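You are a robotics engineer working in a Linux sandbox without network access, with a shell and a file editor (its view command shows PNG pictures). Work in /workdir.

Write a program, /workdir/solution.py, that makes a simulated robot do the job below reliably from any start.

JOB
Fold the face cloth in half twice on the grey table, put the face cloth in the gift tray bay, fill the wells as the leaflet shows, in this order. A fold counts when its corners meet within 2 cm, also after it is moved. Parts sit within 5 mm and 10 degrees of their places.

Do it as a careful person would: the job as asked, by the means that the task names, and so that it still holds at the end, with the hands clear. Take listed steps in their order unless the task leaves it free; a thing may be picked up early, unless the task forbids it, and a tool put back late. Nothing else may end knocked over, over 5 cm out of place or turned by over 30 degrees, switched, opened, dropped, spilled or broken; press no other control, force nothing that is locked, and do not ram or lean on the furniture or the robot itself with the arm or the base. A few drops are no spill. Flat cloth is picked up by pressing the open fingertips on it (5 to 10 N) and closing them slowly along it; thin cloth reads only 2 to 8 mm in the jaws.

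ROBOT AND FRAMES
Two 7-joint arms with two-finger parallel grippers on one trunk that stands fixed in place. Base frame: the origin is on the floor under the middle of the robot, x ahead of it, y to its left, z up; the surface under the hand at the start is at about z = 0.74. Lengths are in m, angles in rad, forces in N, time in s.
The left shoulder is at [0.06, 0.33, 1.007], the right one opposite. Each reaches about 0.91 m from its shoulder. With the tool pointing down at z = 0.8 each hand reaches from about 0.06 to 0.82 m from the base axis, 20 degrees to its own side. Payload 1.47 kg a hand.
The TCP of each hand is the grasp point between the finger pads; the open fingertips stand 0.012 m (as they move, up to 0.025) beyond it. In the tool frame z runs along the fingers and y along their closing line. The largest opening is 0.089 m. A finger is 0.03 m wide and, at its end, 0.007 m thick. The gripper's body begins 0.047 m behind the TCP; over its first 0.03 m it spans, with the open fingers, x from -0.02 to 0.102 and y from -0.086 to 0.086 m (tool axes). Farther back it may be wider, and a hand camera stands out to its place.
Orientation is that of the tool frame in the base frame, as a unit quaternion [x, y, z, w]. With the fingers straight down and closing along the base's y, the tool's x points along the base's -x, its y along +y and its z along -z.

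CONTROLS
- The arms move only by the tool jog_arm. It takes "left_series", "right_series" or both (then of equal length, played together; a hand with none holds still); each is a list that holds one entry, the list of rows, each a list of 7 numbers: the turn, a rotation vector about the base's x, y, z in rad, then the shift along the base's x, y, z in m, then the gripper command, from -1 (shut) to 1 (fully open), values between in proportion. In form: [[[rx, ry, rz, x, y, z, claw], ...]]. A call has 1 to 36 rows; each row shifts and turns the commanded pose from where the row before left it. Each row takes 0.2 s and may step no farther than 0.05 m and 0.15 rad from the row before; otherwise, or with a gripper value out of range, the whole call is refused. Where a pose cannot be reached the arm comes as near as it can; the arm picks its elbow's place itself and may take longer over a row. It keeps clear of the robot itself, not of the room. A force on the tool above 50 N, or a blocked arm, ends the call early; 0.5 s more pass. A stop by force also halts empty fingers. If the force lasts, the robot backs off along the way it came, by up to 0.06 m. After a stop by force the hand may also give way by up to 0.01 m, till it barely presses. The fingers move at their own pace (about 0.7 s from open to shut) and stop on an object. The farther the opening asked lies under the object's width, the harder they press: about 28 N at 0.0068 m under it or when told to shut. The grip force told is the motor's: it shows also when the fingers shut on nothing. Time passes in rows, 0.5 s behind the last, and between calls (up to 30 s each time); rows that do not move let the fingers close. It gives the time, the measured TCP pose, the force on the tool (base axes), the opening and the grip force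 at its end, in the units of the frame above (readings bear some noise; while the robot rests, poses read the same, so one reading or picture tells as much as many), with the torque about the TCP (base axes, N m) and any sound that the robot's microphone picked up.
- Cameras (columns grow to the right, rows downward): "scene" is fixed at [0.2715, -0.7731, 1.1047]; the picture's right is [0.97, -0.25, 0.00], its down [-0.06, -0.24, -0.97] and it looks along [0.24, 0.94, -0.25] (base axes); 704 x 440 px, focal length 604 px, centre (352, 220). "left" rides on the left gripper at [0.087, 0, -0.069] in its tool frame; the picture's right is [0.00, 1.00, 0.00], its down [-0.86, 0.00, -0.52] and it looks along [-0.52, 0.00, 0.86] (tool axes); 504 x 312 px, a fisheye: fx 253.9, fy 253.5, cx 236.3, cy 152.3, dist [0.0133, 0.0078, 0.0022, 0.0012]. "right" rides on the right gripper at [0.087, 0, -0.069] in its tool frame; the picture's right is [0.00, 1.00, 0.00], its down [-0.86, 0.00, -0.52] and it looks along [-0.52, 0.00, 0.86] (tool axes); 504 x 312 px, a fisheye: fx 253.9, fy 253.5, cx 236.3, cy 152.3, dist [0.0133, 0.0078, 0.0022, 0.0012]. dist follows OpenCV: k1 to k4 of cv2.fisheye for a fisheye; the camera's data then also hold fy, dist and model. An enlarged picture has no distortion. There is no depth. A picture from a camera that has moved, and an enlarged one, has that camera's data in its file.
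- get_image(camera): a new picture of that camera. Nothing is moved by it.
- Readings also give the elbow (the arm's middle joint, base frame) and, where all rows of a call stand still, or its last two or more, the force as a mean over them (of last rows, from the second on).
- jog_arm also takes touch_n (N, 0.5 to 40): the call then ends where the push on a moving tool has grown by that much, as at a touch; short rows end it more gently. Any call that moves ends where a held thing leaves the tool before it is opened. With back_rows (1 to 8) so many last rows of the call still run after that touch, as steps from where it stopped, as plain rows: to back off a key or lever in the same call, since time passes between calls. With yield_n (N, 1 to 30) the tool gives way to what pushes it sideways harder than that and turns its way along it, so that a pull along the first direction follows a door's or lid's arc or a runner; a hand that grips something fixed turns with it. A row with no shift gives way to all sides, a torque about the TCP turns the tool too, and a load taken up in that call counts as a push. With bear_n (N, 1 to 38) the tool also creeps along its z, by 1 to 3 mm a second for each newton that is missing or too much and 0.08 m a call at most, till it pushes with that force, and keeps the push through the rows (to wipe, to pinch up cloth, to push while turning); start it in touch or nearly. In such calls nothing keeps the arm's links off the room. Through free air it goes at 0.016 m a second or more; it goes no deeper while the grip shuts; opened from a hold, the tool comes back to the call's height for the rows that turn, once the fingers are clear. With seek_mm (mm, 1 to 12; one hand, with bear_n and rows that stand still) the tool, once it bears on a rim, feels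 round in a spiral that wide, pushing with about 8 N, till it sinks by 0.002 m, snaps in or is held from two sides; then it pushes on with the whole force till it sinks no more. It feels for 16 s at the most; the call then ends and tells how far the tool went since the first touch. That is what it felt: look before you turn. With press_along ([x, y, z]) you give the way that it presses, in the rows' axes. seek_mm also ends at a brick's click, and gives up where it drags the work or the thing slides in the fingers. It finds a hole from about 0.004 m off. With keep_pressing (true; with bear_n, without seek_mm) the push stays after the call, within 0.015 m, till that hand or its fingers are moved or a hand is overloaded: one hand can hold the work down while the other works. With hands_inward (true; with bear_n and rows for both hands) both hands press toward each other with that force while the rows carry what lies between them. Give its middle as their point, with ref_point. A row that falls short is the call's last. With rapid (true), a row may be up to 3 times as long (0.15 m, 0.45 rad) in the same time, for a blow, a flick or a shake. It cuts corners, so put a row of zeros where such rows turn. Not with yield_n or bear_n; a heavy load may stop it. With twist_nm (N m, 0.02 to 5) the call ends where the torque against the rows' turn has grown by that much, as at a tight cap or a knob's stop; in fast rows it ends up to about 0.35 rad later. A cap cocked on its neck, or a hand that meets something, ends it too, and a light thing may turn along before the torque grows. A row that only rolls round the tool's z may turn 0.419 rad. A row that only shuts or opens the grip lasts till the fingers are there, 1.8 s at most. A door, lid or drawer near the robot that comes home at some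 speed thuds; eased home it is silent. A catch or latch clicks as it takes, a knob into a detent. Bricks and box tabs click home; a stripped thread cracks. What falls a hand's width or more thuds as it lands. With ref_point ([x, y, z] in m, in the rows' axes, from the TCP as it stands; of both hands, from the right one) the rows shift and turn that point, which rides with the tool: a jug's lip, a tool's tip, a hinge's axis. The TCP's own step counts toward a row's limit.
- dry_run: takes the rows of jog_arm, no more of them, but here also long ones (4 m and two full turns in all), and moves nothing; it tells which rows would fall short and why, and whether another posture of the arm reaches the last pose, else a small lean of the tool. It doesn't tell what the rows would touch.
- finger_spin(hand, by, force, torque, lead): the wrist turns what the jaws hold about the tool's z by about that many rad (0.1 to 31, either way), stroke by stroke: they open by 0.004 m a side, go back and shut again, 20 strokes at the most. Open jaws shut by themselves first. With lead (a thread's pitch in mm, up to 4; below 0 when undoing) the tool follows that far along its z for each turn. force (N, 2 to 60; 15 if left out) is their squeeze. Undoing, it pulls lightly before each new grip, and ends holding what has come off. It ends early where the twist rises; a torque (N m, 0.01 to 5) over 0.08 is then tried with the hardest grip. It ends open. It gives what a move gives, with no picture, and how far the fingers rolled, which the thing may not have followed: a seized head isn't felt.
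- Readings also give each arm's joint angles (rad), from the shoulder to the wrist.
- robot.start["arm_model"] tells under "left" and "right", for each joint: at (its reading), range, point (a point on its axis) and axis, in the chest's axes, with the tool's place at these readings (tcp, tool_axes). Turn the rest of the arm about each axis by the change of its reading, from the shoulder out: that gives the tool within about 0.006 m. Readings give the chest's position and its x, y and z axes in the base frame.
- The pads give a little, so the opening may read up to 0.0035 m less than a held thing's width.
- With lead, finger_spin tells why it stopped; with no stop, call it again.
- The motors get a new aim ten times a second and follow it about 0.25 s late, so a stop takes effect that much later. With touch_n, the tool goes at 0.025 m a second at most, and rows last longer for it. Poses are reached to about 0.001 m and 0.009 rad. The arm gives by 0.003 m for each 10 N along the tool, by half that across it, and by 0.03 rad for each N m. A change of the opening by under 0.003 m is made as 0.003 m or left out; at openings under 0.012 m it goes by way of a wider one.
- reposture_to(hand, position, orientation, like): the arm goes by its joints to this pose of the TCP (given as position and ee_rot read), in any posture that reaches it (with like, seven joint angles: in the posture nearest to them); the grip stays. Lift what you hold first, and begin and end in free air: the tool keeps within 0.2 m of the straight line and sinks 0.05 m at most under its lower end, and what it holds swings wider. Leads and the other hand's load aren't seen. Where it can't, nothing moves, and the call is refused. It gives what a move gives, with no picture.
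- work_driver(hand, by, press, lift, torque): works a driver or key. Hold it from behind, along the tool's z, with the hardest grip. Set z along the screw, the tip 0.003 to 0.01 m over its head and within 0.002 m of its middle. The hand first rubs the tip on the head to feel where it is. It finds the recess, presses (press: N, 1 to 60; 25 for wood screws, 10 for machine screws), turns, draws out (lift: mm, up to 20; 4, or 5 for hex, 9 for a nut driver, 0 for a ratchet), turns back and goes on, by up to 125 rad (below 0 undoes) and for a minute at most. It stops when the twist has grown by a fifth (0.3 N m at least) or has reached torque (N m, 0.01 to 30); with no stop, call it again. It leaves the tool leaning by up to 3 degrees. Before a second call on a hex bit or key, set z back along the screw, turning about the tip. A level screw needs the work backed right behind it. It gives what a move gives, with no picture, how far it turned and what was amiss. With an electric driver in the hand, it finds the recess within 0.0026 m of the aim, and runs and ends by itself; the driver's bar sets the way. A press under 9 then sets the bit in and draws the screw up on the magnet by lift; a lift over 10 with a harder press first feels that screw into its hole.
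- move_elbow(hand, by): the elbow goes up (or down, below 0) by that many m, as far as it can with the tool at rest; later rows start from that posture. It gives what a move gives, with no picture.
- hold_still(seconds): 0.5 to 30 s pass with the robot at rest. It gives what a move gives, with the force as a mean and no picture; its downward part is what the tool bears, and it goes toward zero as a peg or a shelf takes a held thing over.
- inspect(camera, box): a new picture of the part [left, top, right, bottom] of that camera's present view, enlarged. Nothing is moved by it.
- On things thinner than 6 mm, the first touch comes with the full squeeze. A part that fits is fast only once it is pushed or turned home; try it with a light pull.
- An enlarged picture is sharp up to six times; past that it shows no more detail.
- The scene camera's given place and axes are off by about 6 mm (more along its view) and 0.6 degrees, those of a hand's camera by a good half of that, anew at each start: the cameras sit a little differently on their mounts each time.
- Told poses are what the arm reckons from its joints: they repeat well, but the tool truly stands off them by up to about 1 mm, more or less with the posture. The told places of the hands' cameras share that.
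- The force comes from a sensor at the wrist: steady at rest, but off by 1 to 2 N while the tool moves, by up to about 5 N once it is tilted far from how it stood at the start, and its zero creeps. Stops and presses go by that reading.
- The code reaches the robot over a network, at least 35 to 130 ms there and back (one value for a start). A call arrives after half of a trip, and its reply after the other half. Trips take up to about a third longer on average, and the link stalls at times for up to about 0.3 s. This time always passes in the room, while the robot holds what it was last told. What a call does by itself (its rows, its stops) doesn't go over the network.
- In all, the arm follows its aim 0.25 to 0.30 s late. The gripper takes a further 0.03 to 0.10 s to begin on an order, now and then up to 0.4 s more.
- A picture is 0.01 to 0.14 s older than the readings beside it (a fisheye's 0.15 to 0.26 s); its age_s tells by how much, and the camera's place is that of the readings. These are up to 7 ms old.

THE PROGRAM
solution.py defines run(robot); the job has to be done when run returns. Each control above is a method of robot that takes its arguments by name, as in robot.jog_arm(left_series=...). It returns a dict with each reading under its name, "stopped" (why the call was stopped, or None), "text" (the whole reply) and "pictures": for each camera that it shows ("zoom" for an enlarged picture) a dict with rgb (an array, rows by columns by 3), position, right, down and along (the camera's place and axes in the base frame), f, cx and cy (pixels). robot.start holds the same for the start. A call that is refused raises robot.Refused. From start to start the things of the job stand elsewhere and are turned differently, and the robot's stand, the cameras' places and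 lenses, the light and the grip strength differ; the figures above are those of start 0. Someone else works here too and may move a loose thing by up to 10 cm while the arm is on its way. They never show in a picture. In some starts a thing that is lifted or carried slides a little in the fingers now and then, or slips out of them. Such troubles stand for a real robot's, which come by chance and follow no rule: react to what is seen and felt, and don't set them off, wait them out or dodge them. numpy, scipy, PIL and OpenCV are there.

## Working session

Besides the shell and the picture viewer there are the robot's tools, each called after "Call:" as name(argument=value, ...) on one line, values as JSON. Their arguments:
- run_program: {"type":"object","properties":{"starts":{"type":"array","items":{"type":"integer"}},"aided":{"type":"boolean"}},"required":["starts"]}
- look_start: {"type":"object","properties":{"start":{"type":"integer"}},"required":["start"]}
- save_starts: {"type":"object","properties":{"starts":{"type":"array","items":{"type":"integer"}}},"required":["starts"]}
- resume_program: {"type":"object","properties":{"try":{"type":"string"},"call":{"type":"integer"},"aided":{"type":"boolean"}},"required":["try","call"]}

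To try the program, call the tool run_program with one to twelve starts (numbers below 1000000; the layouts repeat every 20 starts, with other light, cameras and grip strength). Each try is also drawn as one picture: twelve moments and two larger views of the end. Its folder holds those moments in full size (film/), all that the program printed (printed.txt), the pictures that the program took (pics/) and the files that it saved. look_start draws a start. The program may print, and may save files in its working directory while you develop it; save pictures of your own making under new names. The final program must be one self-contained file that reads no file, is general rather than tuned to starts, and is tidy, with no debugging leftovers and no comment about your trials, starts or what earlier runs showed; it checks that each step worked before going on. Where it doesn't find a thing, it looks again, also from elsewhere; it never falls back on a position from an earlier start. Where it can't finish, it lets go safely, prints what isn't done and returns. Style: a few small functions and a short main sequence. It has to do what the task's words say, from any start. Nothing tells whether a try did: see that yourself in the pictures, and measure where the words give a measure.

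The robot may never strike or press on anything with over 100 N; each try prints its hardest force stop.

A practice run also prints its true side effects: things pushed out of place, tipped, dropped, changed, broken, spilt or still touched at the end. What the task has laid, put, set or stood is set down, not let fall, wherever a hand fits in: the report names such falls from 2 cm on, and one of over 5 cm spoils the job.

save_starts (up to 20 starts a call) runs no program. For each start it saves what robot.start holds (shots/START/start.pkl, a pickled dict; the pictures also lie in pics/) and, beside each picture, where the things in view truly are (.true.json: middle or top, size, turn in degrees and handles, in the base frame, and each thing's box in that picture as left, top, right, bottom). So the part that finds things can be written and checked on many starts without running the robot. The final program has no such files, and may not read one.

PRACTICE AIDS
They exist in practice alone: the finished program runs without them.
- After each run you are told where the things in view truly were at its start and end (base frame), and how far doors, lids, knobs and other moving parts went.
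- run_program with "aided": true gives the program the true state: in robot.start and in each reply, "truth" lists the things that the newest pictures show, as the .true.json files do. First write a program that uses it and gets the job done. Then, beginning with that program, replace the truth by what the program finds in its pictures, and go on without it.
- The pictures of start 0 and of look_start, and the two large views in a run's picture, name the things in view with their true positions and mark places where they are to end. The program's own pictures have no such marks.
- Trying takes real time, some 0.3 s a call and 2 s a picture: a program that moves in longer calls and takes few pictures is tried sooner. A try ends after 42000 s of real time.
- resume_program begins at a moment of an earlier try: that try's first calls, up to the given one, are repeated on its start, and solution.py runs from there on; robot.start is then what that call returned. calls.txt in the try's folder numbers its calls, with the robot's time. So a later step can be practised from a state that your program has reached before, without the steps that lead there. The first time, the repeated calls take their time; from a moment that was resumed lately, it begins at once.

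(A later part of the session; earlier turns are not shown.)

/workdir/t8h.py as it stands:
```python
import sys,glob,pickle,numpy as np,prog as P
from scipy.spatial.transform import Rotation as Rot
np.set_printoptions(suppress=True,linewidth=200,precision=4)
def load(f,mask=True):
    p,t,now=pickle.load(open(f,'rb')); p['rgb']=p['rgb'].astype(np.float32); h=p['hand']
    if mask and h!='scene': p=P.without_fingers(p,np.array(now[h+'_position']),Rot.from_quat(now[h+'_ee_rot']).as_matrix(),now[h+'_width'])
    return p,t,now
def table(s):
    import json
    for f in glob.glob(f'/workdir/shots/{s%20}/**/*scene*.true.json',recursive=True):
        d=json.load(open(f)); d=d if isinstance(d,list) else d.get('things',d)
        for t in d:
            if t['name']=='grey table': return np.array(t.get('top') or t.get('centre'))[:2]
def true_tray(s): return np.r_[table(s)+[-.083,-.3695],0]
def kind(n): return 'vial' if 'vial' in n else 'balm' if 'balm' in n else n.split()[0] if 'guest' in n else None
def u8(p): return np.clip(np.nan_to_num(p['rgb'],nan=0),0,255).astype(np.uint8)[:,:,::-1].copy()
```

```bash
cd /workdir; cat src/f_cloth.py; cat dev.py
```

```text
# ---------------------------------------------------------------- seeing the cloth

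SIDE = 0.275
Corner = namedtuple("Corner", "at inward index doubt")
Cloth = namedtuple("Cloth", "outline middle along length width folds ragged")


def cloth_outline(picture, near, within, z=TABLE + 0.004):
    """The outline of the largest yellow patch: anticlockwise, a point for each mm. None if there is no large one."""
    xy = grid(near, within)
    red, green, blue = np.moveaxis(np.nan_to_num(colours(picture, xy, z)), 2, 0)
    yellow = (red - blue > 0.28 * (red + 10)) & (green - blue > 0.62 * (red - blue)) & (green - blue < 1.5 * (red - blue))
    mask = cv2.morphologyEx(yellow.astype(np.uint8), cv2.MORPH_CLOSE, np.ones((3, 3)))
    contour = max(cv2.findContours(mask, cv2.RETR_EXTERNAL, cv2.CHAIN_APPROX_NONE)[0], key=cv2.contourArea, default=None)
    if contour is None or cv2.contourArea(contour) < 3000:
        return None
    line = gaussian_filter1d(xy[contour[:, 0, 1], contour[:, 0, 0]], 1.5, axis=0, mode="wrap")
    line = line[::int(np.sign(cross(line, np.roll(line, -1, 0)).sum()))]
    length = np.cumsum(dist(line, np.roll(line, 1, 0)))
    return np.transpose([np.interp(np.arange(0, length[-1], MM), length, c, period=length[-1]) for c in line.T])


def straight(points):
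    """Middle, direction and roughness of a run of points."""
    middle = points.mean(0)
    _, spread, axes = np.linalg.svd(points - middle, full_matrices=False)
    return middle, axes[0] * np.sign(axes[0] @ (points[-1] - points[0])), spread[1] / np.sqrt(len(points))


def find_corners(outline):
    """The corners of an outline. The cloth's own are sharp and square with straight sides: they leave little doubt."""
    def opening(u, v):
        return np.degrees(np.arctan2(cross(u, v), (u * v).sum(-1))) % 360

    angles = opening(np.roll(outline, -18, 0) - outline, np.roll(outline, 18, 0) - outline)
    corners = []
    for index in np.flatnonzero((angles < 135) & (-angles == maximum_filter1d(-angles, 31, mode="wrap"))):
        (p, u, rough_u), (q, v, rough_v) = (straight(outline[(index + way * np.arange(6, 45)) % len(outline)]) for way in (1, -1))
        if 25 < opening(u, v) < 150:
            tip = p + u * cross(q - p, v) / cross(u, v)
            blunt = dist(outline, tip).min()
            doubt = abs(opening(u, v) - 90) / 15 + blunt / 0.004 + max(rough_u, rough_v) / MM
            corners.append(Corner(tip if blunt < 0.006 else outline[index], heading(u + v), index, doubt))
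    return corners


def corner_near(outline, xy, within):
    corners = [c for c in find_corners(outline) if dist(c.at, xy) < within] if outline is not None else []
    return min(corners, key=lambda c: c.doubt, default=None)


def corner_pair(outline):
    """Two of the cloth's own corners with their whole edge lying open, the cloth to the left of it; or None."""
    corners = [c for c in find_corners(outline) if c.doubt < 2.6]
    pairs = []
    for a, b in permutations(corners, 2):
        length, angle = (b.index - a.index) % len(outline) * MM, heading(b.at - a.at)
        askew = max(abs(wrap(a.inward - angle - 45)), abs(wrap(b.inward - angle - 135)))
        if 0.7 * SIDE < length < 1.15 * SIDE and dist(a.at, b.at) > 0.6 * SIDE and askew < 55:
            pairs.append((a.doubt + b.doubt + abs(wrap(angle - 80)) / 45 + abs(length - SIDE) / 0.04, a, b))
    return min(pairs, key=lambda pair: pair[0])[1:] if pairs else None


def inner_edge(picture, outline):
    """How far inside its outline the cloth shows the dark edge of a layer."""
    xy = grid(outline.mean(0), 0.18)
    light = np.nan_to_num(colours(picture, xy, TABLE + 0.015))[..., :2].mean(2)
    dark = light < 0.94 * cv2.morphologyEx(light, cv2.MORPH_CLOSE, np.ones((9, 9))) - 1
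    inside = cv2.fillPoly(np.zeros(dark.shape, np.uint8), [np.rint((outline - xy[0, 0]) / MM).astype(np.int32)[:, ::-1]], 1)
    return np.sort(cv2.distanceTransform(inside, cv2.DIST_L2, 3) * dark, axis=None)[-25] * MM


def as_cloth(picture, outline, along):
    """The rectangle that the cloth fits, its length about `along` if it is square, and how often it is folded."""
    steps = np.roll(outline, -10, 0) - outline
    angle = np.degrees(np.angle(np.sum((steps[:, 0] + 1j * steps[:, 1]) ** 4))) / 4
    angle += 90 * np.round(wrap(along - angle) / 90)
    axes = toward(np.array([angle, angle + 90]))
    low, high = np.percentile(outline @ axes.T, [6, 94], axis=0)
    length, width = high - low
    if width > 1.5 * length:
        return as_cloth(picture, outline, (angle + 90) % 180)
    filled = cross(outline, np.roll(outline, -1, 0)).sum() / 2 / np.prod(np.ptp(outline @ axes.T, axis=0))
    fits = [filled > 0.85 and abs(length - SIDE / folds) < 0.022 and abs(width - SIDE / 2) < 0.018 for folds in (1, 2)]
    return Cloth(outline, (low + high) / 2 @ axes, angle, length, width, int(np.dot(fits, (1, 2))), inner_edge(picture, outline) > 0.028)


def look_at_cloth(arms, near, along):
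    """The cloth as seen from straight above. It is looked for round `near`, then further afield."""
    arms.asked["left"] = OPEN
    for spot in (near, (0.5, 0.4), (0.55, 0.1), (0.65, 0.3), (0.5, -0.1)):
        for _ in range(3):
            picture = arms.look("left", at_height(spot, TABLE), outward("left", spot) / 2, 0.42, 0.28, 25, 5)
            outline = cloth_outline(picture, spot, 0.27, TABLE + 0.01)
            if outline is None:
                break
            if abs(outline - spot).max() < 0.23:
                return as_cloth(picture, outline, along)
            spot = (outline.min(0) + outline.max(0)) / 2
    raise Trouble("the face cloth was not found")


# ---------------------------------------------------------------- folding the cloth

CORNER_INSET, CORNER_GAP = 0.02, 0.04
CORNER_LEAN = {"left": 0, "right": 30}
CORNER_BACK = {"left": (0.027, 0.010), "right": (0.047, 0.023)}
END_INSET, END_GAP, END_BACK = 0.028, 0.044, (0.067, 0.0045)
OVERHANG = 0.031


def fingers_at(xy, height, turn, opening=None):
    """The Via that puts the lowest edge of the fingertips over xy, at a height above the table."""
    low_edge = 0.012 * unit(turn[:2, 0]) * (turn[2, 0] > 0.15)
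    return Via(tips_at(xy + low_edge, TABLE + height, turn, opening or 0.01), turn, opening)


def reaching(hand, xy, height, facing, lean=0):
    """A turn of the hand, leaning at least by `lean`, in which it reaches a place."""
    return tool(facing, max(lean, least_lean(hand, xy + 0.012 * toward(facing), TABLE + height, facing)))


def pinch(arms, hand, xy, turn, gap, force=7, top=0.012):
    """Presses the open fingertips on the cloth and closes them along it. Tells whether cloth is in the jaws."""
    arms.move({hand: [fingers_at(xy, top + 0.03, turn, gap), fingers_at(xy, top, turn, gap), Via()]})
    arms.move({hand: [fingers_at(xy, -0.01, turn, gap)]}, touch_n=5)
    arms.move({hand: [Via(), Via(opening=0.0), Via()]}, bear_n=force, press_along=[0, 0, -1])
    return has_cloth(arms, hand)


def has_cloth(arms, hand):
    return arms.width(hand) > 0.0012


def release(arms, hands, gap):
    arms.move({hand: [Via(opening=gap), Via(), Via(arms.pose(hand)[0] + 0.09 * UP)] for hand in hands})


def release_toward(arms, angles, sweep=0.0):
    """Opens each pinch toward an angle, where the cloth ends. The rear finger stays: it would drag the cloth back."""
    stages = ((0, 0, 0.014), (0.007, 0, None), (0.014, 0, 0.029), (0.021, 0, 0.044), (0.021, 0, 0.056), (0.021, 0.005, None),
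              (0.021 + sweep, 0.012, None), (0.021 + sweep, 0.08, None))
    arms.move({hand: [Via(arms.pose(hand)[0] + at_height(shift * toward(angle), rise), None, gap) for shift, rise, gap in stages]
               for hand, angle in angles.items()}, step=0.025)


def drag(scene, outline, about, shift, twist):
    """Slides the cloth by its leading part, so that the point `about` moves by `shift` and the rest trails flat."""
    arms, contour = scene.arms, outline.astype(np.float32)
    spots = grid(outline.mean(0), 0.15)[::5, ::5].reshape(-1, 2)
    depth = np.array([cv2.pointPolygonTest(contour, tuple(spot), True) for spot in spots])
    start = spots[((spots - about) @ unit(shift) - 3 * np.maximum(0.035 - depth, 0)).argmax()]
    end = about + shift + dist(start, about) * toward(heading(start - about) + twist)
    end[0] = max(end[0], scene.edge + 0.04)
    facing = heading(end - start) % 180 - 90
    turn = reaching("left", start, 0, facing)
    arms.travel(left=fingers_at(start, 0.12, turn, 0.05))
    if pinch(arms, "left", start, turn, 0.05, top=0.04):
        arms.move({"left": [fingers_at(start + 0.1 * (end - start), 0.03, turn),
                            fingers_at(end, 0.025, reaching("left", end, 0, facing + twist))]}, step=0.035)
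    release(arms, ["left"], 0.05)
    return outline.mean(0) + end - start


def shake_out(scene, outline, start):
    """Hangs the cloth from its likeliest corner and trails it over the table, which brings other corners to light."""
    arms, middle = scene.arms, outline.mean(0)
    tip = outline[dist(outline, middle).argmax()]
    corners = [c for c in find_corners(outline) if c.at[0] > scene.edge + 0.01 and off_tray(scene.tray, c.at) > 0.03]
    corner = min(corners + [Corner(tip, heading(middle - tip), 0, 9)], key=lambda c: c.doubt)
    xy = corner.at + CORNER_INSET * toward(corner.inward)
    turn = reaching("left", xy, 0, corner.inward % 180 - 90)
    arms.travel(left=fingers_at(xy, 0.12, turn, CORNER_GAP))
    if pinch(arms, "left", xy, turn, CORNER_GAP, top=0.03):
        stations = (((-0.03, 0), 0.36), ((-0.02, 0.1), 0.27), ((0.01, 0.22), 0.13), ((0.04, 0.33), 0.015))
        way = [fingers_at(xy, 0.05, turn), fingers_at((xy + middle) / 2, 0.25, turn)]
        arms.move({"left": way + [fingers_at(start + shift, height, tool(-15)) for shift, height in stations]}, step=0.04)
    release(arms, ["left"], CORNER_GAP)
    return start + [0, 0.15]


def corner_turn(hand, xy, height, angle=90, lean=0):
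    """How a hand stands at its end of an edge that runs at `angle`: it closes along its corner's diagonal."""
    return reaching(hand, xy, height, angle - (135 if hand == "left" else 45), max(lean, CORNER_LEAN[hand]))


def corner_hold(hand, xy, height, angle=90, lean=0, opening=None):
    return fingers_at(xy, height, corner_turn(hand, xy, height, angle, lean), opening)


def can_take(scene, right, left):
    angle = heading(left.at - right.at)
    return (abs(wrap(angle - 85)) < 30 and off_tray(scene.tray, right.at) > 0.04 and
            all(corner.at[0] > scene.edge + 0.02 and
                facing_and_lean(corner_turn(hand, corner.at + CORNER_INSET * toward(corner.inward), 0, angle))[1] < 50
                for hand, corner in (("right", right), ("left", left))))


def take_corners(arms, right, left):
    """Pinches up a corner with each hand, after a close look at it. Tells whether both are held."""
    corners, angle = {"right": right, "left": left}, heading(left.at - right.at)
    arms.travel(**{hand: corner_hold(hand, c.at, 0.14, angle, opening=CORNER_GAP) for hand, c in corners.items()})
    arms.move({hand: [corner_hold(hand, c.at + CORNER_INSET * toward(c.inward), 0.055, angle, opening=CORNER_GAP), Via()]
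               for hand, c in corners.items()})
    for hand, corner in corners.items():
        picture = arms.picture(hand, at_height(corner.at, TABLE), 0.08)
        corner = corner_near(cloth_outline(picture, corner.at, 0.1), corner.at, 0.02)
        if corner is None:
            return False
        xy = corner.at + CORNER_INSET * toward(corner.inward)
        if not pinch(arms, hand, xy, corner_turn(hand, xy, 0, angle), CORNER_GAP):
            return False
    return True


def first_fold(scene, start):
    """Hangs the cloth from two corners, lays its lower half on the table from `start` toward the robot and brings
    the held corners down on the lower ones. Tells whether all of that went through."""
    arms, span = scene.arms, 0.75 * SIDE

    def along(*stations, lean=0):
        return {hand: [corner_hold(hand, start + [x, span * (hand == "left")], height, lean=lean) for x, height in stations]
                for hand in SHOULDER}

    def held():
        return all(has_cloth(arms, hand) for hand in SHOULDER)

    rise = {hand: [Via(arms.pose(hand)[0] + 0.03 * UP)] + way for hand, way in along((0, 0.15), (0.03, 0.29)).items()}
    if arms.move(rise, step=0.04) or not held():
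        return False
    before = arms.pose("left")[0]
    taut = arms.move({"left": [Via(before + [0, 0.07, 0])]}, touch_n=2)
    span += arms.pose("left")[0][1] - before[1] - 0.005
    if not taut or not held() or arms.move(along((0.04, 0.255), (-0.04, 0.21), (-0.11, 0.15), (-0.185, 0.085)), step=0.03):
        return False
    if arms.move(along((-0.14, 0.095), (-0.11, 0.09), (-0.11, 0.09), lean=15), step=0.03) or not held():
        return False
    lower = {}
    for hand in SHOULDER:
        xy = start + [0.015, span + 0.014 if hand == "left" else -0.014]
        corner = corner_near(cloth_outline(arms.picture(hand, at_height(xy, TABLE), 0.1), xy, 0.1), xy, 0.05)
        if corner is None:
            return False
        lower[hand] = corner.at
    angle = heading(lower["left"] - lower["right"])
    ahead = toward(angle - 90)
    goal = {hand: lower[hand] - back * ahead + inward * toward(angle) * (1 if hand == "right" else -1)
            for hand, (back, inward) in CORNER_BACK.items()}
    slack = span - dist(*goal.values())
    goal = {hand: xy + min(slack + 0.006, 0) / 2 * toward(angle) * (1 if hand == "left" else -1) for hand, xy in goal.items()}
    if arms.move({hand: [corner_hold(hand, goal[hand] - back * ahead, height, angle)
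                         for back, height in ((0.025, 0.06), (0.005, 0.03), (0, LAND))] for hand in goal}, step=0.025) or not held():
        return False
    corner_release(arms, angle)
    return True


def open_and_fold(scene, cloth, start):
    """One step toward the first fold: shakes the cloth out, drags it within reach or folds it. Gives its new place."""
    arms, pair = scene.arms, corner_pair(cloth.outline)
    if pair is None:
        return shake_out(scene, cloth.outline, start)
    if not can_take(scene, *pair):
        twist = np.clip(wrap(80 - heading(pair[1].at - pair[0].at)), -45, 45)
        return drag(scene, cloth.outline, pair[0].at, start + [-0.01, -0.015] - pair[0].at, twist)
    if not (take_corners(arms, *pair) and first_fold(scene, start)):
        arms.move({hand: [Via(at_height(arms.pose(hand)[0][:2], TABLE + 0.07))] for hand in SHOULDER}, step=0.03)
        release(arms, SHOULDER, CORNER_GAP)
    arms.travel(right=REST["right"])
    return start + [-0.05, 0.12]


def second_fold(arms, strip):
    """Pinches both layers in the middle of the strip's right end, and turns that over onto the left end."""
    ahead, turn = toward(strip.along), reaching("left", strip.middle, 0.08, strip.along - 90)
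    start = strip.middle - ahead * (strip.length / 2 - END_INSET)
    end = strip.middle + ahead * (strip.length / 2 - END_BACK[0]) + END_BACK[1] * toward(strip.along - 90)
    arms.travel(left=fingers_at(start, 0.1, turn, END_GAP))
    for force in (7, 9, 10):
        if pinch(arms, "left", start, turn, END_GAP + (force - 7) * 2 * MM, force) and arms.width("left") > 0.0076:
            arc = [fingers_at(start + (end - start) * (2 * s + 1 - np.cos(np.pi * s)) / 4,
                              0.008 + 0.08 * np.sin(np.pi * s) + 0.02 * s, turn) for s in np.arange(1, 11) / 10]
            arms.move({"left": arc}, step=0.035)
            return release_toward(arms, {"left": strip.along}, 0.035)
        release_toward(arms, {"left": strip.along + 180})


def smooth(arms, square):
    """Brushes over the folded cloth toward its open side, which turns over an end that lies folded back."""
    ahead, turn = toward(square.along), reaching("left", square.middle, 0, square.along - 90)
    stations = ((-0.035, 0.1), (-0.035, 0.045), (-0.015, 0.029), (0.07, 0.027), (0.08, 0.09))
    way = [fingers_at(square.middle + shift * ahead, height, turn, 0.014) for shift, height in stations]
    arms.travel(left=way[0])
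    arms.move({"left": way[1:]}, step=0.025)


def slide(arms, square, goal, facing, twist):
    """Slides the folded cloth under the open fingertips till its middle is at `goal`, and turns it by `twist`."""
    turn, there = reaching("left", square.middle, 0, facing), reaching("left", goal, 0, facing + twist)
    arms.travel(left=fingers_at(square.middle, 0.12, turn, OPEN))
    arms.move({"left": [fingers_at(square.middle, 0.04, turn, OPEN), Via()]})
    arms.move({"left": [fingers_at(square.middle, -0.005, turn, OPEN)]}, touch_n=3)
    height = arms.pose("left")[0][2] - fingers_at(square.middle, 0, turn, OPEN).tcp[2]
    arms.move({"left": [fingers_at(goal, height, there, OPEN), Via()]}, step=0.025, swing=0.12, bear_n=3, press_along=[0, 0, -1])
    arms.move({"left": [Via(arms.pose("left")[0] + 0.07 * UP)]})


def lower_finger_at(xy, height, turn, opening=0.0):
    """The Via that puts the tip of a rolled hand's lower finger over xy, at a height above the table."""
    gap = max(opening, 0.01)
    return Via(at_height(xy, TABLE + height) + turn @ [0, gap / 2, -tip_length(gap)], turn, opening)


def take_open_side(scene, square):
    """Clamps all layers where the cloth's open side juts out over the table's edge. Tells whether they are held."""
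    arms, turn = scene.arms, tool(90, 0, 60)
    xy = np.array([scene.edge - 0.008, (square.middle + toward(square.along) * square.length / 2)[1]])
    arms.travel(left=fingers_at(xy - [0.02, 0], 0.14, tool(90), 0.075))
    way = [lower_finger_at(xy - [back, 0], height, turn, 0.075) for back, height in ((0.05, 0.04), (0.05, -0.03), (0, -0.03), (0, -0.006))]
    if not arms.move({"left": way}, step=0.03) and arms.arrived("left", way[-1]):
        arms.move({"left": [lower_finger_at(xy, -0.003, turn, gap) for gap in (0.06, 0.045, 0.03, 0.015, 0, 0, 0)]})
        if arms.width("left") > 0.0075:
            return True
    arms.move({"left": [way[-1], *way[1::-1], fingers_at(xy, 0.14, tool(90), 0.075)]}, step=0.03)
    return False


def lay_in_bay(scene):
    """Lifts the clamped cloth off the table and lays it in the bay, its fold first."""
    arms, here = scene.arms, scene.arms.pose("left")[0][:2]

    def over_bay(along, height, roll):
        xy = on_tray(scene.tray, np.add(BAY_MIDDLE, (0, along)))
        return within_reach("left", lower_finger_at(xy, height, tool(scene.tray[2], 0, roll)), at_height(xy, TABLE + height))

    way = [lower_finger_at(here + [ahead, 0], height, tool(90, 0, roll))
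           for ahead, height, roll in ((0.025, 0.04, 50), (0.055, 0.095, 35), (0.1, 0.15, 20))]
    way += [over_bay(*station) for station in ((0.22, 0.15, 20), (-0.055, 0.145, 25), (-0.055, 0.145, 25))]
    if not arms.move({"left": way}, step=0.03) and has_cloth(arms, "left"):
        stations = ((-0.055, 0.115, 28), (-0.03, 0.095, 37), (0.005, 0.065, 46), (0.031, 0.04, 50), (0.036, 0.028, 50))
        arms.move({"left": [over_bay(*station) for station in stations] + [Via()]}, step=0.025)
    tcp, turn = arms.pose("left")
    free = tcp + 0.013 * turn[:, 1]
    arms.move({"left": [Via(free, None, 0.036), Via(), Via(free - 0.05 * turn[:, 2]), Via(free - 0.06 * turn[:, 2] + 0.06 * UP)]}, step=0.02)


def cloth_into_bay(scene):
    """Looks at the cloth and takes the step that is due, till it lies folded twice in the middle of the bay."""
    arms = scene.arms
    start = np.array([scene.edge + 0.145, scene.tray[1] + 0.355])
    clear_room(scene, start[1] - 0.12)
    arms.travel(right=REST["right"]._replace(opening=OPEN))
    near, along, smoothed = start + [0.06, 0.04], 90, False
    for _ in range(20):
        cloth = look_at_cloth(arms, near, along)
        near, along, bay = cloth.middle, cloth.along, on_tray(scene.tray, BAY_MIDDLE)
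        brink = np.array([scene.edge + cloth.length / 2 - OVERHANG, min(0.58, start[1] + 0.39)])
        if cloth.folds == 2 and cloth.ragged and not smoothed:
            smooth(arms, cloth)
        elif cloth.folds == 0 or cloth.ragged:
            near, along = open_and_fold(scene, cloth, start), 90
        elif cloth.folds == 1:
            second_fold(arms, cloth)
        elif dist(near, bay) < 0.014:
            return True
        elif dist(near, bay) < 0.06:
            slide(arms, cloth, bay, (along + 45) % 90 - 45, (scene.tray[2] - along + 45) % 90 - 45)
        elif abs(near[0] - brink[0]) > 0.007 or abs(near[1] - brink[1]) > 0.03 or abs(wrap(along - 180)) > 8:
            slide(arms, cloth, brink, along % 360 - 180, 180 - along % 360)
            near, along = brink, 180
        else:
            scene.tray = search_tray(arms)
            arms.travel(right=REST["right"])
            if take_open_side(scene, cloth):
                lay_in_bay(scene)
                near, along = on_tray(scene.tray, BAY_MIDDLE), scene.tray[2] + 90
        smoothed = cloth.ragged
    return False
"""logging wrappers for development"""
import os,time,pickle,functools,numpy as np
np.set_printoptions(suppress=True,linewidth=200,precision=4)
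def log(*a):
    with open('log.txt','a') as f: print(*a,file=f)
def start_no(): return int(os.getcwd().split('start')[-1].split('_')[0])
class Spy:
    def __init__(s,r): s._r=r; s.start=r.start; s.Refused=r.Refused; s.t=0; s.n=0; s.truth=r.start.get('truth'); s.known={}; s.shots=[]
    def true(s,name): return [t for t in s.truth or [] if name in t['name']]
    def __getattr__(s,n):
        def f(**k):
            t=time.time(); r=getattr(s._r,n)(**k); s.t=r.get('time',s.t); s.n+=1
            if 'truth' in r and r['pictures']: s.truth=r['truth']
            keep=[l for l in r['text'].split('\n') if not any(x in l for x in('chest','elbow','joint','torque','ee_rot')) or 'reach' in l or 'stop' in l]
            with open('texts.txt','a') as g: print(s.n,n,'real %.1f'%(time.time()-t),{a:(len(b[0]) if 'series' in a else b) for a,b in k.items()},' | '.join(keep),file=g)
            for l in r['text'].split('\n'):
                if 'out of reach' in l: log('   !!',s.n,l[:170])
            return r
        return f
def fmt(x):
    if isinstance(x,np.ndarray): return str(np.round(x,4)) if x.size<13 else 'arr'
    if isinstance(x,(tuple,list)): return '('+','.join(fmt(y) for y in x[:12])+')'
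    if isinstance(x,float): return '%.4f'%x
    if isinstance(x,dict): return 'dict'
    return str(x) if isinstance(x,(str,int,bool,np.bool_,type(None))) else '.'
def trace(P,spy,names,args=True):
    for n in names.split():
        def w(f,n=n):
            @functools.wraps(f)
            def g(*a,**k):
                r=f(*a,**k); log('%d t=%.1f'%(spy.n,spy.t),n,fmt([x for x in a if fmt(x) not in('.','dict')]) if args else '','->',fmt(r)); return r
            return g
        setattr(P,n,w(getattr(P,n)))
def keep_pictures(P,spy):
    f=P.Arms.picture
    def g(self,hand,point,radius):
        p=f(self,hand,point,radius); q=dict(p,rgb=np.clip(p['rgb'],0,400).astype(np.float16),point=np.array(point))
        pickle.dump((q,spy.truth,{k:v for k,v in self.now.items() if k not in('pictures','truth','text')}),open('pic_%03d.pkl'%spy.n,'wb')); return p
    P.Arms.picture=g
def cloth_truth(spy):
    t=spy.true('face cloth'); return np.array(t[0]['own_corners']) if t else None
def cstr(spy,O):
    c=cloth_truth(spy)
    if c is None: return 'none'
    c=np.rint((c-[*O,.74])*1000).astype(int); t=spy.true('face cloth')[0]
    d=c[:,None]-c[None]; sp=np.linalg.norm(d[...,:2],axis=2).max()
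    if sp<90:
        m=np.rint(c[:,:2].mean(0)).astype(int)
        return 'at %d,%d: '%tuple(m)+' '.join('%d,%d,%d'%tuple(q-[*m,0]) for q in c)+' SPREAD %d/%d open %.2f top %d'%(sp,np.linalg.norm(d,axis=2).max(),t['lies_open'],(t['top_z']-.74)*1000)
    return ' '.join('%d,%d,%d'%tuple(q) for q in c)+' open %.2f top %d'%(t['lies_open'],(t['top_z']-.74)*1000)
def watch_cloth(P,spy):
    """truth of the corners at each picture, and a scene picture after each move with cloth in a hand"""
    import cv2
    O=np.array([t for t in spy.start['truth'] if t['name']=='grey table'][0]['top'][:2]); spy.O=O; spy.on=False; spy.both=False
    f=P.Arms.picture
    def g(self,hand,point,radius):
        p=f(self,hand,point,radius)
        if spy.on: log('   pic',spy.n,hand,cstr(spy,O))
        return p
    P.Arms.picture=g
    m=P.Arms.move
    def h(self,ways,*a,**k):
        r=m(self,ways,*a,**k)
        if spy.on and any(self.asked[x]==0 for x in ways) and (len(ways)==1 or spy.both):
            w=' '.join('%s w%.1f tip%s'%(x[0],self.width(x)*1000,np.rint((self.pose(x)[0]+self.pose(x)[1][:,2]*.0245-[*O,.74])*1000).astype(int)) for x in ways)
            zoom(P,spy,self.pose(list(ways)[0])[0])
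            log('   mv',spy.n,'t%.1f'%spy.t,w,'|',cstr(spy,O),'STOP' if r else '')
        return r
    P.Arms.move=h
def watch_parts(P,spy):
    """true place of the held part against the program's idea, just before it goes in"""
    f=P.insert
    def g(arms,foot,xy,turn):
        spy.get_image(camera='right'); b=P.foot_place(arms,foot)
        c=[t for t in spy.truth if any(k in t['name'] for k in('guest','vial','balm'))]
        if c:
            t=min(c,key=lambda t:np.linalg.norm(np.array(t['centre'])-b-[0,0,.02]))
            log('   held',t['name'],np.round((np.array(t['centre'])-[0,0,t['size'][2]/2]-b)*1000,1),'tilt',t['tilt'])
        t0=spy.t; r=f(arms,foot,xy,turn); log('%d t=%.1f insert %s took %.1f foot z %.1f'%(spy.n,spy.t,r,spy.t-t0,(P.foot_place(arms,foot)[2]-.744)*1000)); return r
    P.insert=g

def zoom(P,spy,p,half=0.13):
    import cv2
    c=spy.start['pictures']['scene']; c=dict(c,axes=P.camera_axes(c),position=np.array(c['position']))
    p=np.array([p[0],p[1],(p[2]+.74)/2]); uv=P.pixels(c,p); h=c['f']*half/np.linalg.norm(p-c['position'])
    H,W=c['rgb'].shape[:2]; box=np.clip([uv[0]-h,uv[1]-.75*h,uv[0]+h,uv[1]+.75*h],0,[W,H,W,H])
    try: im=spy.inspect(camera='scene',box=[int(v) for v in box])['pictures']['zoom']['rgb']
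    except Exception: im=spy.get_image(camera='scene')['pictures']['scene']['rgb']
    cv2.imwrite('sc_%03d.jpg'%spy.n,im[:,:,::-1])
```

```bash
cd /workdir; python3 t18.py 022; for s in 81 83 90 85 91 86 88 84 99; do echo == $s; cut -c1-230 runs/022_start$s/log.txt; done
```

```text
022 81  r lean 29 tcp-B  -45   23  hang -14 -15  -6  T-B   9  14 z 4 w18.0 | l lean 14 tcp-B  -24   -8  hang   0   1   5  T-B  -3   7 z15 w18.0 a92
022 83  r lean 30 tcp-B  -50   20  hang -14 -16  -5  T-B   5   9 z 7 w18.1 | l lean 15 tcp-B  -31  -10  hang   5   6  -7  T-B  -6   4 z10 w18.5 a92
022 84  r lean 30 tcp-B  -21    0  hang -15 -18  -6  T-B  -2   9 z10 w56.5 | l lean 14 tcp-B    1   10  hang   0   2   6  T-B  -4   2 z15 w55.6 a92
022 85  r lean 29 tcp-B  -33    8  hang -14 -16  -5  T-B  -6  12 z12 w55.6 | l lean 14 tcp-B  -11    5  hang  -2   5   0  T-B -10   7 z12 w55.6 a93
022 86  r lean 30 tcp-B  -33    7  hang -15 -17  -6  T-B  -5   9 z11 w56.0 | l lean 15 tcp-B  -12    7  hang  -2   2   8  T-B  -5   4 z14 w56.3 a92
022 88  r lean 29 tcp-B  -21   -4  hang -14 -14  -6  T-B   7  15 z 5 w56.0 | l lean 14 tcp-B   -2   16  hang   0   1   5  T-B  -4   9 z14 w55.7 a92
022 90  r lean 29 tcp-B  -46   22  hang -15 -16  -6  T-B   5   9 z 7 w17.7 | l lean 14 tcp-B  -26  -12  hang   0   1   5  T-B  -6   2 z16 w18.0 a92
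022 91  r lean 30 tcp-B  -32    6  hang -13 -14  -6  T-B  -4  12 z12 w56.4 | l lean 14 tcp-B  -17    3  hang   5   8  -7  T-B -11   5 z 9 w56.4 a92
022 99  r lean 30 tcp-B  -19   -2  hang -16 -18  -6  T-B -12   7 z 9 w55.9 | l lean 14 tcp-B   -1   10  hang  -2   4   6  T-B  -3   4 z15 w56.4 a93
== 81
variant R1
   pic 24 F0 R1 223 157 a89 -133,96,3 -205,33,3 -173,-118,3 -47,83,4 open 0.36 top 57
30 t=46.0 drag  -> [0.5367 0.3015]
   pic 32 F0 R1 229 180 a101 -288,191,3 -330,99,3 -238,-39,3 -163,202,6 open 0.44 top 52
50 t=76.4 first_fold  -> True
   pic 53 F1 R0 288 140 a94 -220,261,3 -210,-16,3 -201,-1,4 -224,268,15 open 0.52 top 20
59 t=93.2 second_fold  -> None
   pic 61 F2 R0 151 142 a92 at -220,254: 2,-8,3 -4,1,24 2,8,21 -1,-1,13 SPREAD 16/24 open 0.27 top 36
66 t=104.4 slide  -> None
   pic 68 F2 R0 151 141 a-180 at -388,435: 9,2,3 -1,-3,23 -8,2,19 0,-1,12 SPREAD 17/23 open 0.26 top 34
74 t=119.8 take_open_side  -> True
77 t=132.1 lay_in_bay  -> None
   pic 79 F2 R0 150 146 a93 at -18,-161: 2,-8,7 -5,0,26 1,7,22 1,2,16 SPREAD 15/21 open 0.26 top 42
done True
== 83
variant R1
   pic 32 F0 R1 218 154 a89 -133,96,3 -205,33,3 -173,-118,3 -47,83,4 open 0.36 top 57
38 t=65.7 drag  -> [0.4855 0.4487]
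   pic 40 F0 R1 226 165 a101 -279,189,9 -325,100,3 -243,-37,3 -171,200,6 open 0.41 top 53
58 t=101.2 first_fold  -> True
   pic 61 F1 R0 278 136 a94 -229,262,5 -216,-14,3 -211,-4,7 -236,266,10 open 0.52 top 21
67 t=118.9 second_fold  -> None
   pic 69 F2 R0 144 139 a92 at -229,250: 2,-2,5 1,-6,24 3,4,20 -5,3,11 SPREAD 10/19 open 0.27 top 39
74 t=130.8 slide  -> None
   pic 76 F2 R0 143 137 a-181 at -399,286: 3,2,-1 6,0,21 -5,2,14 -3,-4,6 SPREAD 11/22 open 0.27 top 32
82 t=146.7 take_open_side  -> True
85 t=158.9 lay_in_bay  -> None
   pic 87 F2 R0 147 142 a91 at -20,-153: 2,-1,9 2,-10,27 0,5,22 -3,5,15 SPREAD 15/20 open 0.26 top 39
done True
== 90
variant R1
   pic 40 F0 R1 221 154 a89 -133,96,3 -205,33,3 -173,-118,3 -47,83,4 open 0.36 top 57
46 t=77.4 drag  -> [0.3864 0.2995]
   pic 48 F0 R1 223 171 a101 -289,197,4 -326,106,3 -234,-29,3 -168,202,6 open 0.41 top 53
66 t=109.0 first_fold  -> True
   pic 69 F1 R0 281 137 a93 -223,261,4 -212,-16,3 -207,-6,7 -230,263,16 open 0.52 top 21
75 t=126.2 second_fold  -> None
   pic 77 F2 R0 146 141 a93 at -225,251: 3,-2,4 -1,-4,26 1,7,22 -3,0,14 SPREAD 11/22 open 0.27 top 37
82 t=137.4 slide  -> None
   pic 84 F2 R0 147 139 a180 at -398,437: 4,2,0 5,1,24 -7,1,18 0,-3,11 SPREAD 12/24 open 0.26 top 32
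90 t=151.4 take_open_side  -> True
93 t=163.8 lay_in_bay  -> None
   pic 95 F2 R0 149 143 a92 at -16,-159: 3,-1,8 1,-9,29 -3,7,24 -2,3,17 SPREAD 16/22 open 0.27 top 37
done True
== 85
variant R2
   pic 24 F0 R1 222 155 a89 -133,96,3 -205,33,3 -173,-119,3 -47,83,4 open 0.36 top 57
30 t=49.1 drag  -> [0.537  0.3991]
   pic 32 F0 R1 229 170 a100 -273,181,10 -326,96,3 -244,-39,3 -169,205,6 open 0.43 top 54
50 t=85.0 first_fold  -> True
   pic 53 F1 R0 285 137 a95 -229,264,6 -210,-13,3 -217,-1,12 -240,271,12 open 0.51 top 23
59 t=103.9 second_fold  -> None
   pic 61 F2 R0 147 144 a93 at -228,254: 1,-5,6 1,-3,24 4,4,20 -7,3,11 SPREAD 11/18 open 0.27 top 36
66 t=115.6 slide  -> None
   pic 68 F2 R0 146 141 a-182 at -390,334: 5,2,4 2,1,23 -5,4,18 -4,-6,10 SPREAD 12/19 open 0.27 top 35
74 t=131.5 take_open_side  -> True
77 t=143.7 lay_in_bay  -> None
   pic 79 F2 R0 149 145 a90 at -22,-161: -1,-1,10 2,-8,28 3,3,23 -5,7,16 SPREAD 16/20 open 0.27 top 39
done True
== 91
variant R2
   pic 32 F0 R1 217 152 a90 -133,96,3 -205,33,3 -173,-118,3 -47,83,4 open 0.36 top 57
38 t=67.7 drag  -> [0.4362 0.2979]
   pic 40 F0 R1 223 160 a100 -277,191,8 -324,103,3 -247,-35,3 -170,197,6 open 0.40 top 52
58 t=100.2 first_fold  -> True
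   pic 61 F1 R0 278 133 a94 -223,267,4 -210,-11,3 -215,1,12 -235,272,9 open 0.51 top 24
67 t=117.8 second_fold  -> None
   pic 69 F2 R0 142 139 a93 at -224,252: 2,-1,4 2,-6,23 4,3,19 -8,4,9 SPREAD 14/19 open 0.27 top 38
74 t=129.6 slide  -> None
   pic 76 F2 R0 141 137 a180 at -403,434: 3,2,-7 5,3,17 -4,4,9 -4,-7,-2 SPREAD 13/24 open 0.27 top 30
82 t=145.4 take_open_side  -> True
85 t=158.2 lay_in_bay  -> None
   pic 87 F2 R0 147 141 a94 at -17,-154: 1,-2,8 1,-8,27 3,5,23 -4,7,14 SPREAD 15/20 open 0.27 top 38
done True
== 86
variant R2
   pic 32 F0 R1 221 155 a89 -133,96,3 -205,33,3 -173,-118,3 -47,83,4 open 0.36 top 57
38 t=63.1 drag  -> [0.5348 0.4003]
   pic 40 F0 R1 229 167 a104 -285,191,7 -324,98,3 -239,-36,3 -176,211,6 open 0.42 top 54
58 t=100.0 first_fold  -> True
   pic 61 F1 R0 283 136 a93 -222,259,4 -211,-18,3 -217,-9,11 -228,263,14 open 0.51 top 22
67 t=117.1 second_fold  -> None
   pic 69 F2 R0 147 143 a91 at -221,250: 2,-6,4 1,1,24 1,8,18 -4,-1,11 SPREAD 14/21 open 0.27 top 36
74 t=128.7 slide  -> None
   pic 76 F2 R0 147 141 a-180 at -392,336: 8,2,3 0,1,23 -8,1,17 2,-4,10 SPREAD 16/21 open 0.26 top 33
82 t=142.5 take_open_side  -> True
85 t=154.8 lay_in_bay  -> None
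   pic 87 F2 R0 148 145 a93 at -18,-159: -1,0,8 4,-8,28 0,4,22 -5,5,15 SPREAD 15/22 open 0.27 top 38
done True
== 88
variant R3
   pic 32 F0 R1 224 157 a89 -133,96,3 -205,33,3 -173,-118,3 -47,83,4 open 0.36 top 57
38 t=68.2 drag  -> [0.4836 0.3005]
   pic 40 F0 R1 228 175 a100 -288,192,4 -329,101,3 -247,-35,3 -169,204,6 open 0.42 top 52
58 t=105.7 first_fold  -> True
   pic 61 F1 R0 289 139 a93 -222,267,4 -212,-11,3 -205,5,5 -227,276,14 open 0.51 top 23
67 t=123.8 second_fold  -> None
   pic 69 F2 R0 149 142 a92 at -222,254: 2,-7,4 -2,0,25 3,5,22 -2,3,13 SPREAD 12/22 open 0.26 top 37
74 t=135.6 slide  -> None
   pic 76 F2 R0 150 141 a-180 at -395,434: 9,2,2 0,-2,22 -5,2,17 -3,-2,10 SPREAD 14/22 open 0.27 top 34
82 t=151.9 take_open_side  -> True
85 t=164.7 lay_in_bay  -> None
   pic 87 F2 R0 152 145 a90 at -22,-160: -3,-3,7 -1,-5,27 3,5,24 0,4,16 SPREAD 10/20 open 0.27 top 36
done True
== 84
variant R3
   !! 22 right hand out of reach, approached as far as the arm can: row 10 (row 10: the arm would meet the robot's body; short by 0.041 m and 0.017 rad)
REPOSTURE 23 right
   pic 35 F0 R1 223 156 a89 -133,96,3 -205,33,3 -173,-118,3 -47,83,4 open 0.36 top 57
41 t=66.1 drag  -> [0.3831 0.2496]
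   pic 43 F0 R1 228 178 a102 -292,194,3 -331,100,3 -238,-34,3 -168,208,6 open 0.44 top 53
61 t=97.0 first_fold  -> True
   pic 64 F1 R0 284 138 a92 -223,257,4 -213,-20,3 -216,-11,10 -228,259,15 open 0.51 top 21
70 t=114.2 second_fold  -> None
   pic 72 F2 R0 149 147 a90 at -220,247: -3,-4,4 2,-3,24 4,7,19 -5,0,11 SPREAD 13/20 open 0.26 top 35
77 t=125.8 slide  -> None
   pic 79 F2 R0 149 145 a-180 at -390,438: 5,-2,3 3,3,23 -7,5,18 0,-4,10 SPREAD 13/20 open 0.27 top 33
85 t=139.4 take_open_side  -> True
88 t=152.2 lay_in_bay  -> None
   pic 90 F2 R0 152 149 a88 at -16,-166: -6,-3,7 5,-5,27 3,8,21 -4,1,14 SPREAD 14/22 open 0.26 top 38
done True
== 99
variant R3
   !! 32 right hand out of reach, approached as far as the arm can: row 2 (row 2: the arm is stretched; short by 0.004 m and 0.0 rad)
   pic 40 F0 R1 220 154 a88 -133,96,3 -205,33,3 -173,-118,3 -47,83,4 open 0.36 top 57
46 t=79.9 drag  -> [0.4336 0.3975]
   pic 48 F0 R1 229 172 a102 -286,190,11 -331,100,3 -238,-35,3 -177,214,6 open 0.44 top 53
66 t=114.9 first_fold  -> True
   pic 69 F1 R1 280 138 a93 -229,257,4 -214,-19,3 -227,-12,9 -233,261,15 open 0.50 top 24
84 t=147.8 first_fold  -> False
   pic 89 F0 R1 287 147 a78 -240,178,11 -333,-68,3 -312,-44,8 -278,230,7 open 0.47 top 15
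104 t=181.2 first_fold  -> False
   pic 109 F0 R1 275 121 a90 -290,232,5 -320,-34,24 -312,9,25 -388,192,-49 open 0.37 top 33
124 t=218.8 first_fold  -> False
   pic 129 F0 R1 288 153 a76 -315,235,41 -328,-30,41 -291,-78,3 -203,183,10 open 0.51 top 41
147 t=257.2 first_fold  -> True
   pic 150 F1 R0 277 131 a85 -212,241,3 -275,-26,4 -258,-21,21 -237,243,22 open 0.47 top 28
156 t=275.0 second_fold  -> None
   pic 158 F2 R1 144 133 a85 at -236,229: 24,1,3 -36,-17,31 10,10,26 2,5,14 SPREAD 62/68 open 0.25 top 44
160 t=281.3 smooth  -> None
   pic 162 F2 R1 144 133 a84 at -236,229: 24,1,3 -35,-16,31 10,10,26 2,5,14 SPREAD 61/67 open 0.25 top 44
168 t=299.0 shake_out  -> [0.4798 0.4456]
   pic 170 F0 R1 156 157 a132 -198,136,5 -215,276,3 -237,214,3 -229,174,3 open 0.28 top 42
176 t=317.3 shake_out  -> [0.4798 0.4456]
   pic 178 F0 R1 303 137 a79 -201,324,25 -150,124,5 -288,22,3 -276,146,12 open 0.44 top 36
184 t=336.7 shake_out  -> [0.4798 0.4456]
   pic 186 F0 R1 328 151 a72 -297,-6,13 -225,117,7 -177,338,13 -168,66,5 open 0.50 top 39
192 t=357.7 shake_out  -> [0.4798 0.4456]
   pic 194 F0 R1 321 187 a91 -200,338,16 -274,177,3 -269,-11,10 -133,110,8 open 0.53 top 40
200 t=370.9 drag  -> [0.4048 0.3901]
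   pic 202 F0 R1 315 180 a67 -246,224,12 -326,95,3 -384,-90,7 -200,-10,8 open 0.52 top 43
220 t=404.7 first_fold  -> True
   pic 223 F1 R0 277 137 a87 -206,243,19 -208,244,12 -212,-32,3 -220,-24,14 open 0.50 top 24
229 t=422.6 second_fold  -> None
   pic 231 F2 R1 145 143 a86 at -204,213: 2,15,12 0,17,6 -2,-51,46 -2,20,16 SPREAD 71/78 open 0.27 top 50
233 t=429.0 smooth  -> None
   pic 235 F2 R0 143 143 a87 at -203,228: 1,1,11 -1,2,5 4,-10,25 -3,6,14 SPREAD 17/23 open 0.28 top 42
240 t=441.2 slide  -> None
   pic 242 F2 R0 143 143 a-181 at -398,334: -1,0,6 -1,-2,0 9,4,23 -6,-4,9 SPREAD 17/25 open 0.28 top 35
248 t=456.8 take_open_side  -> True
251 t=469.0 lay_in_bay  -> None
   pic 253 F2 R0 147 145 a91 at -17,-153: 1,4,15 1,1,9 3,-11,29 -6,6,20 SPREAD 19/23 open 0.27 top 44
done True
```

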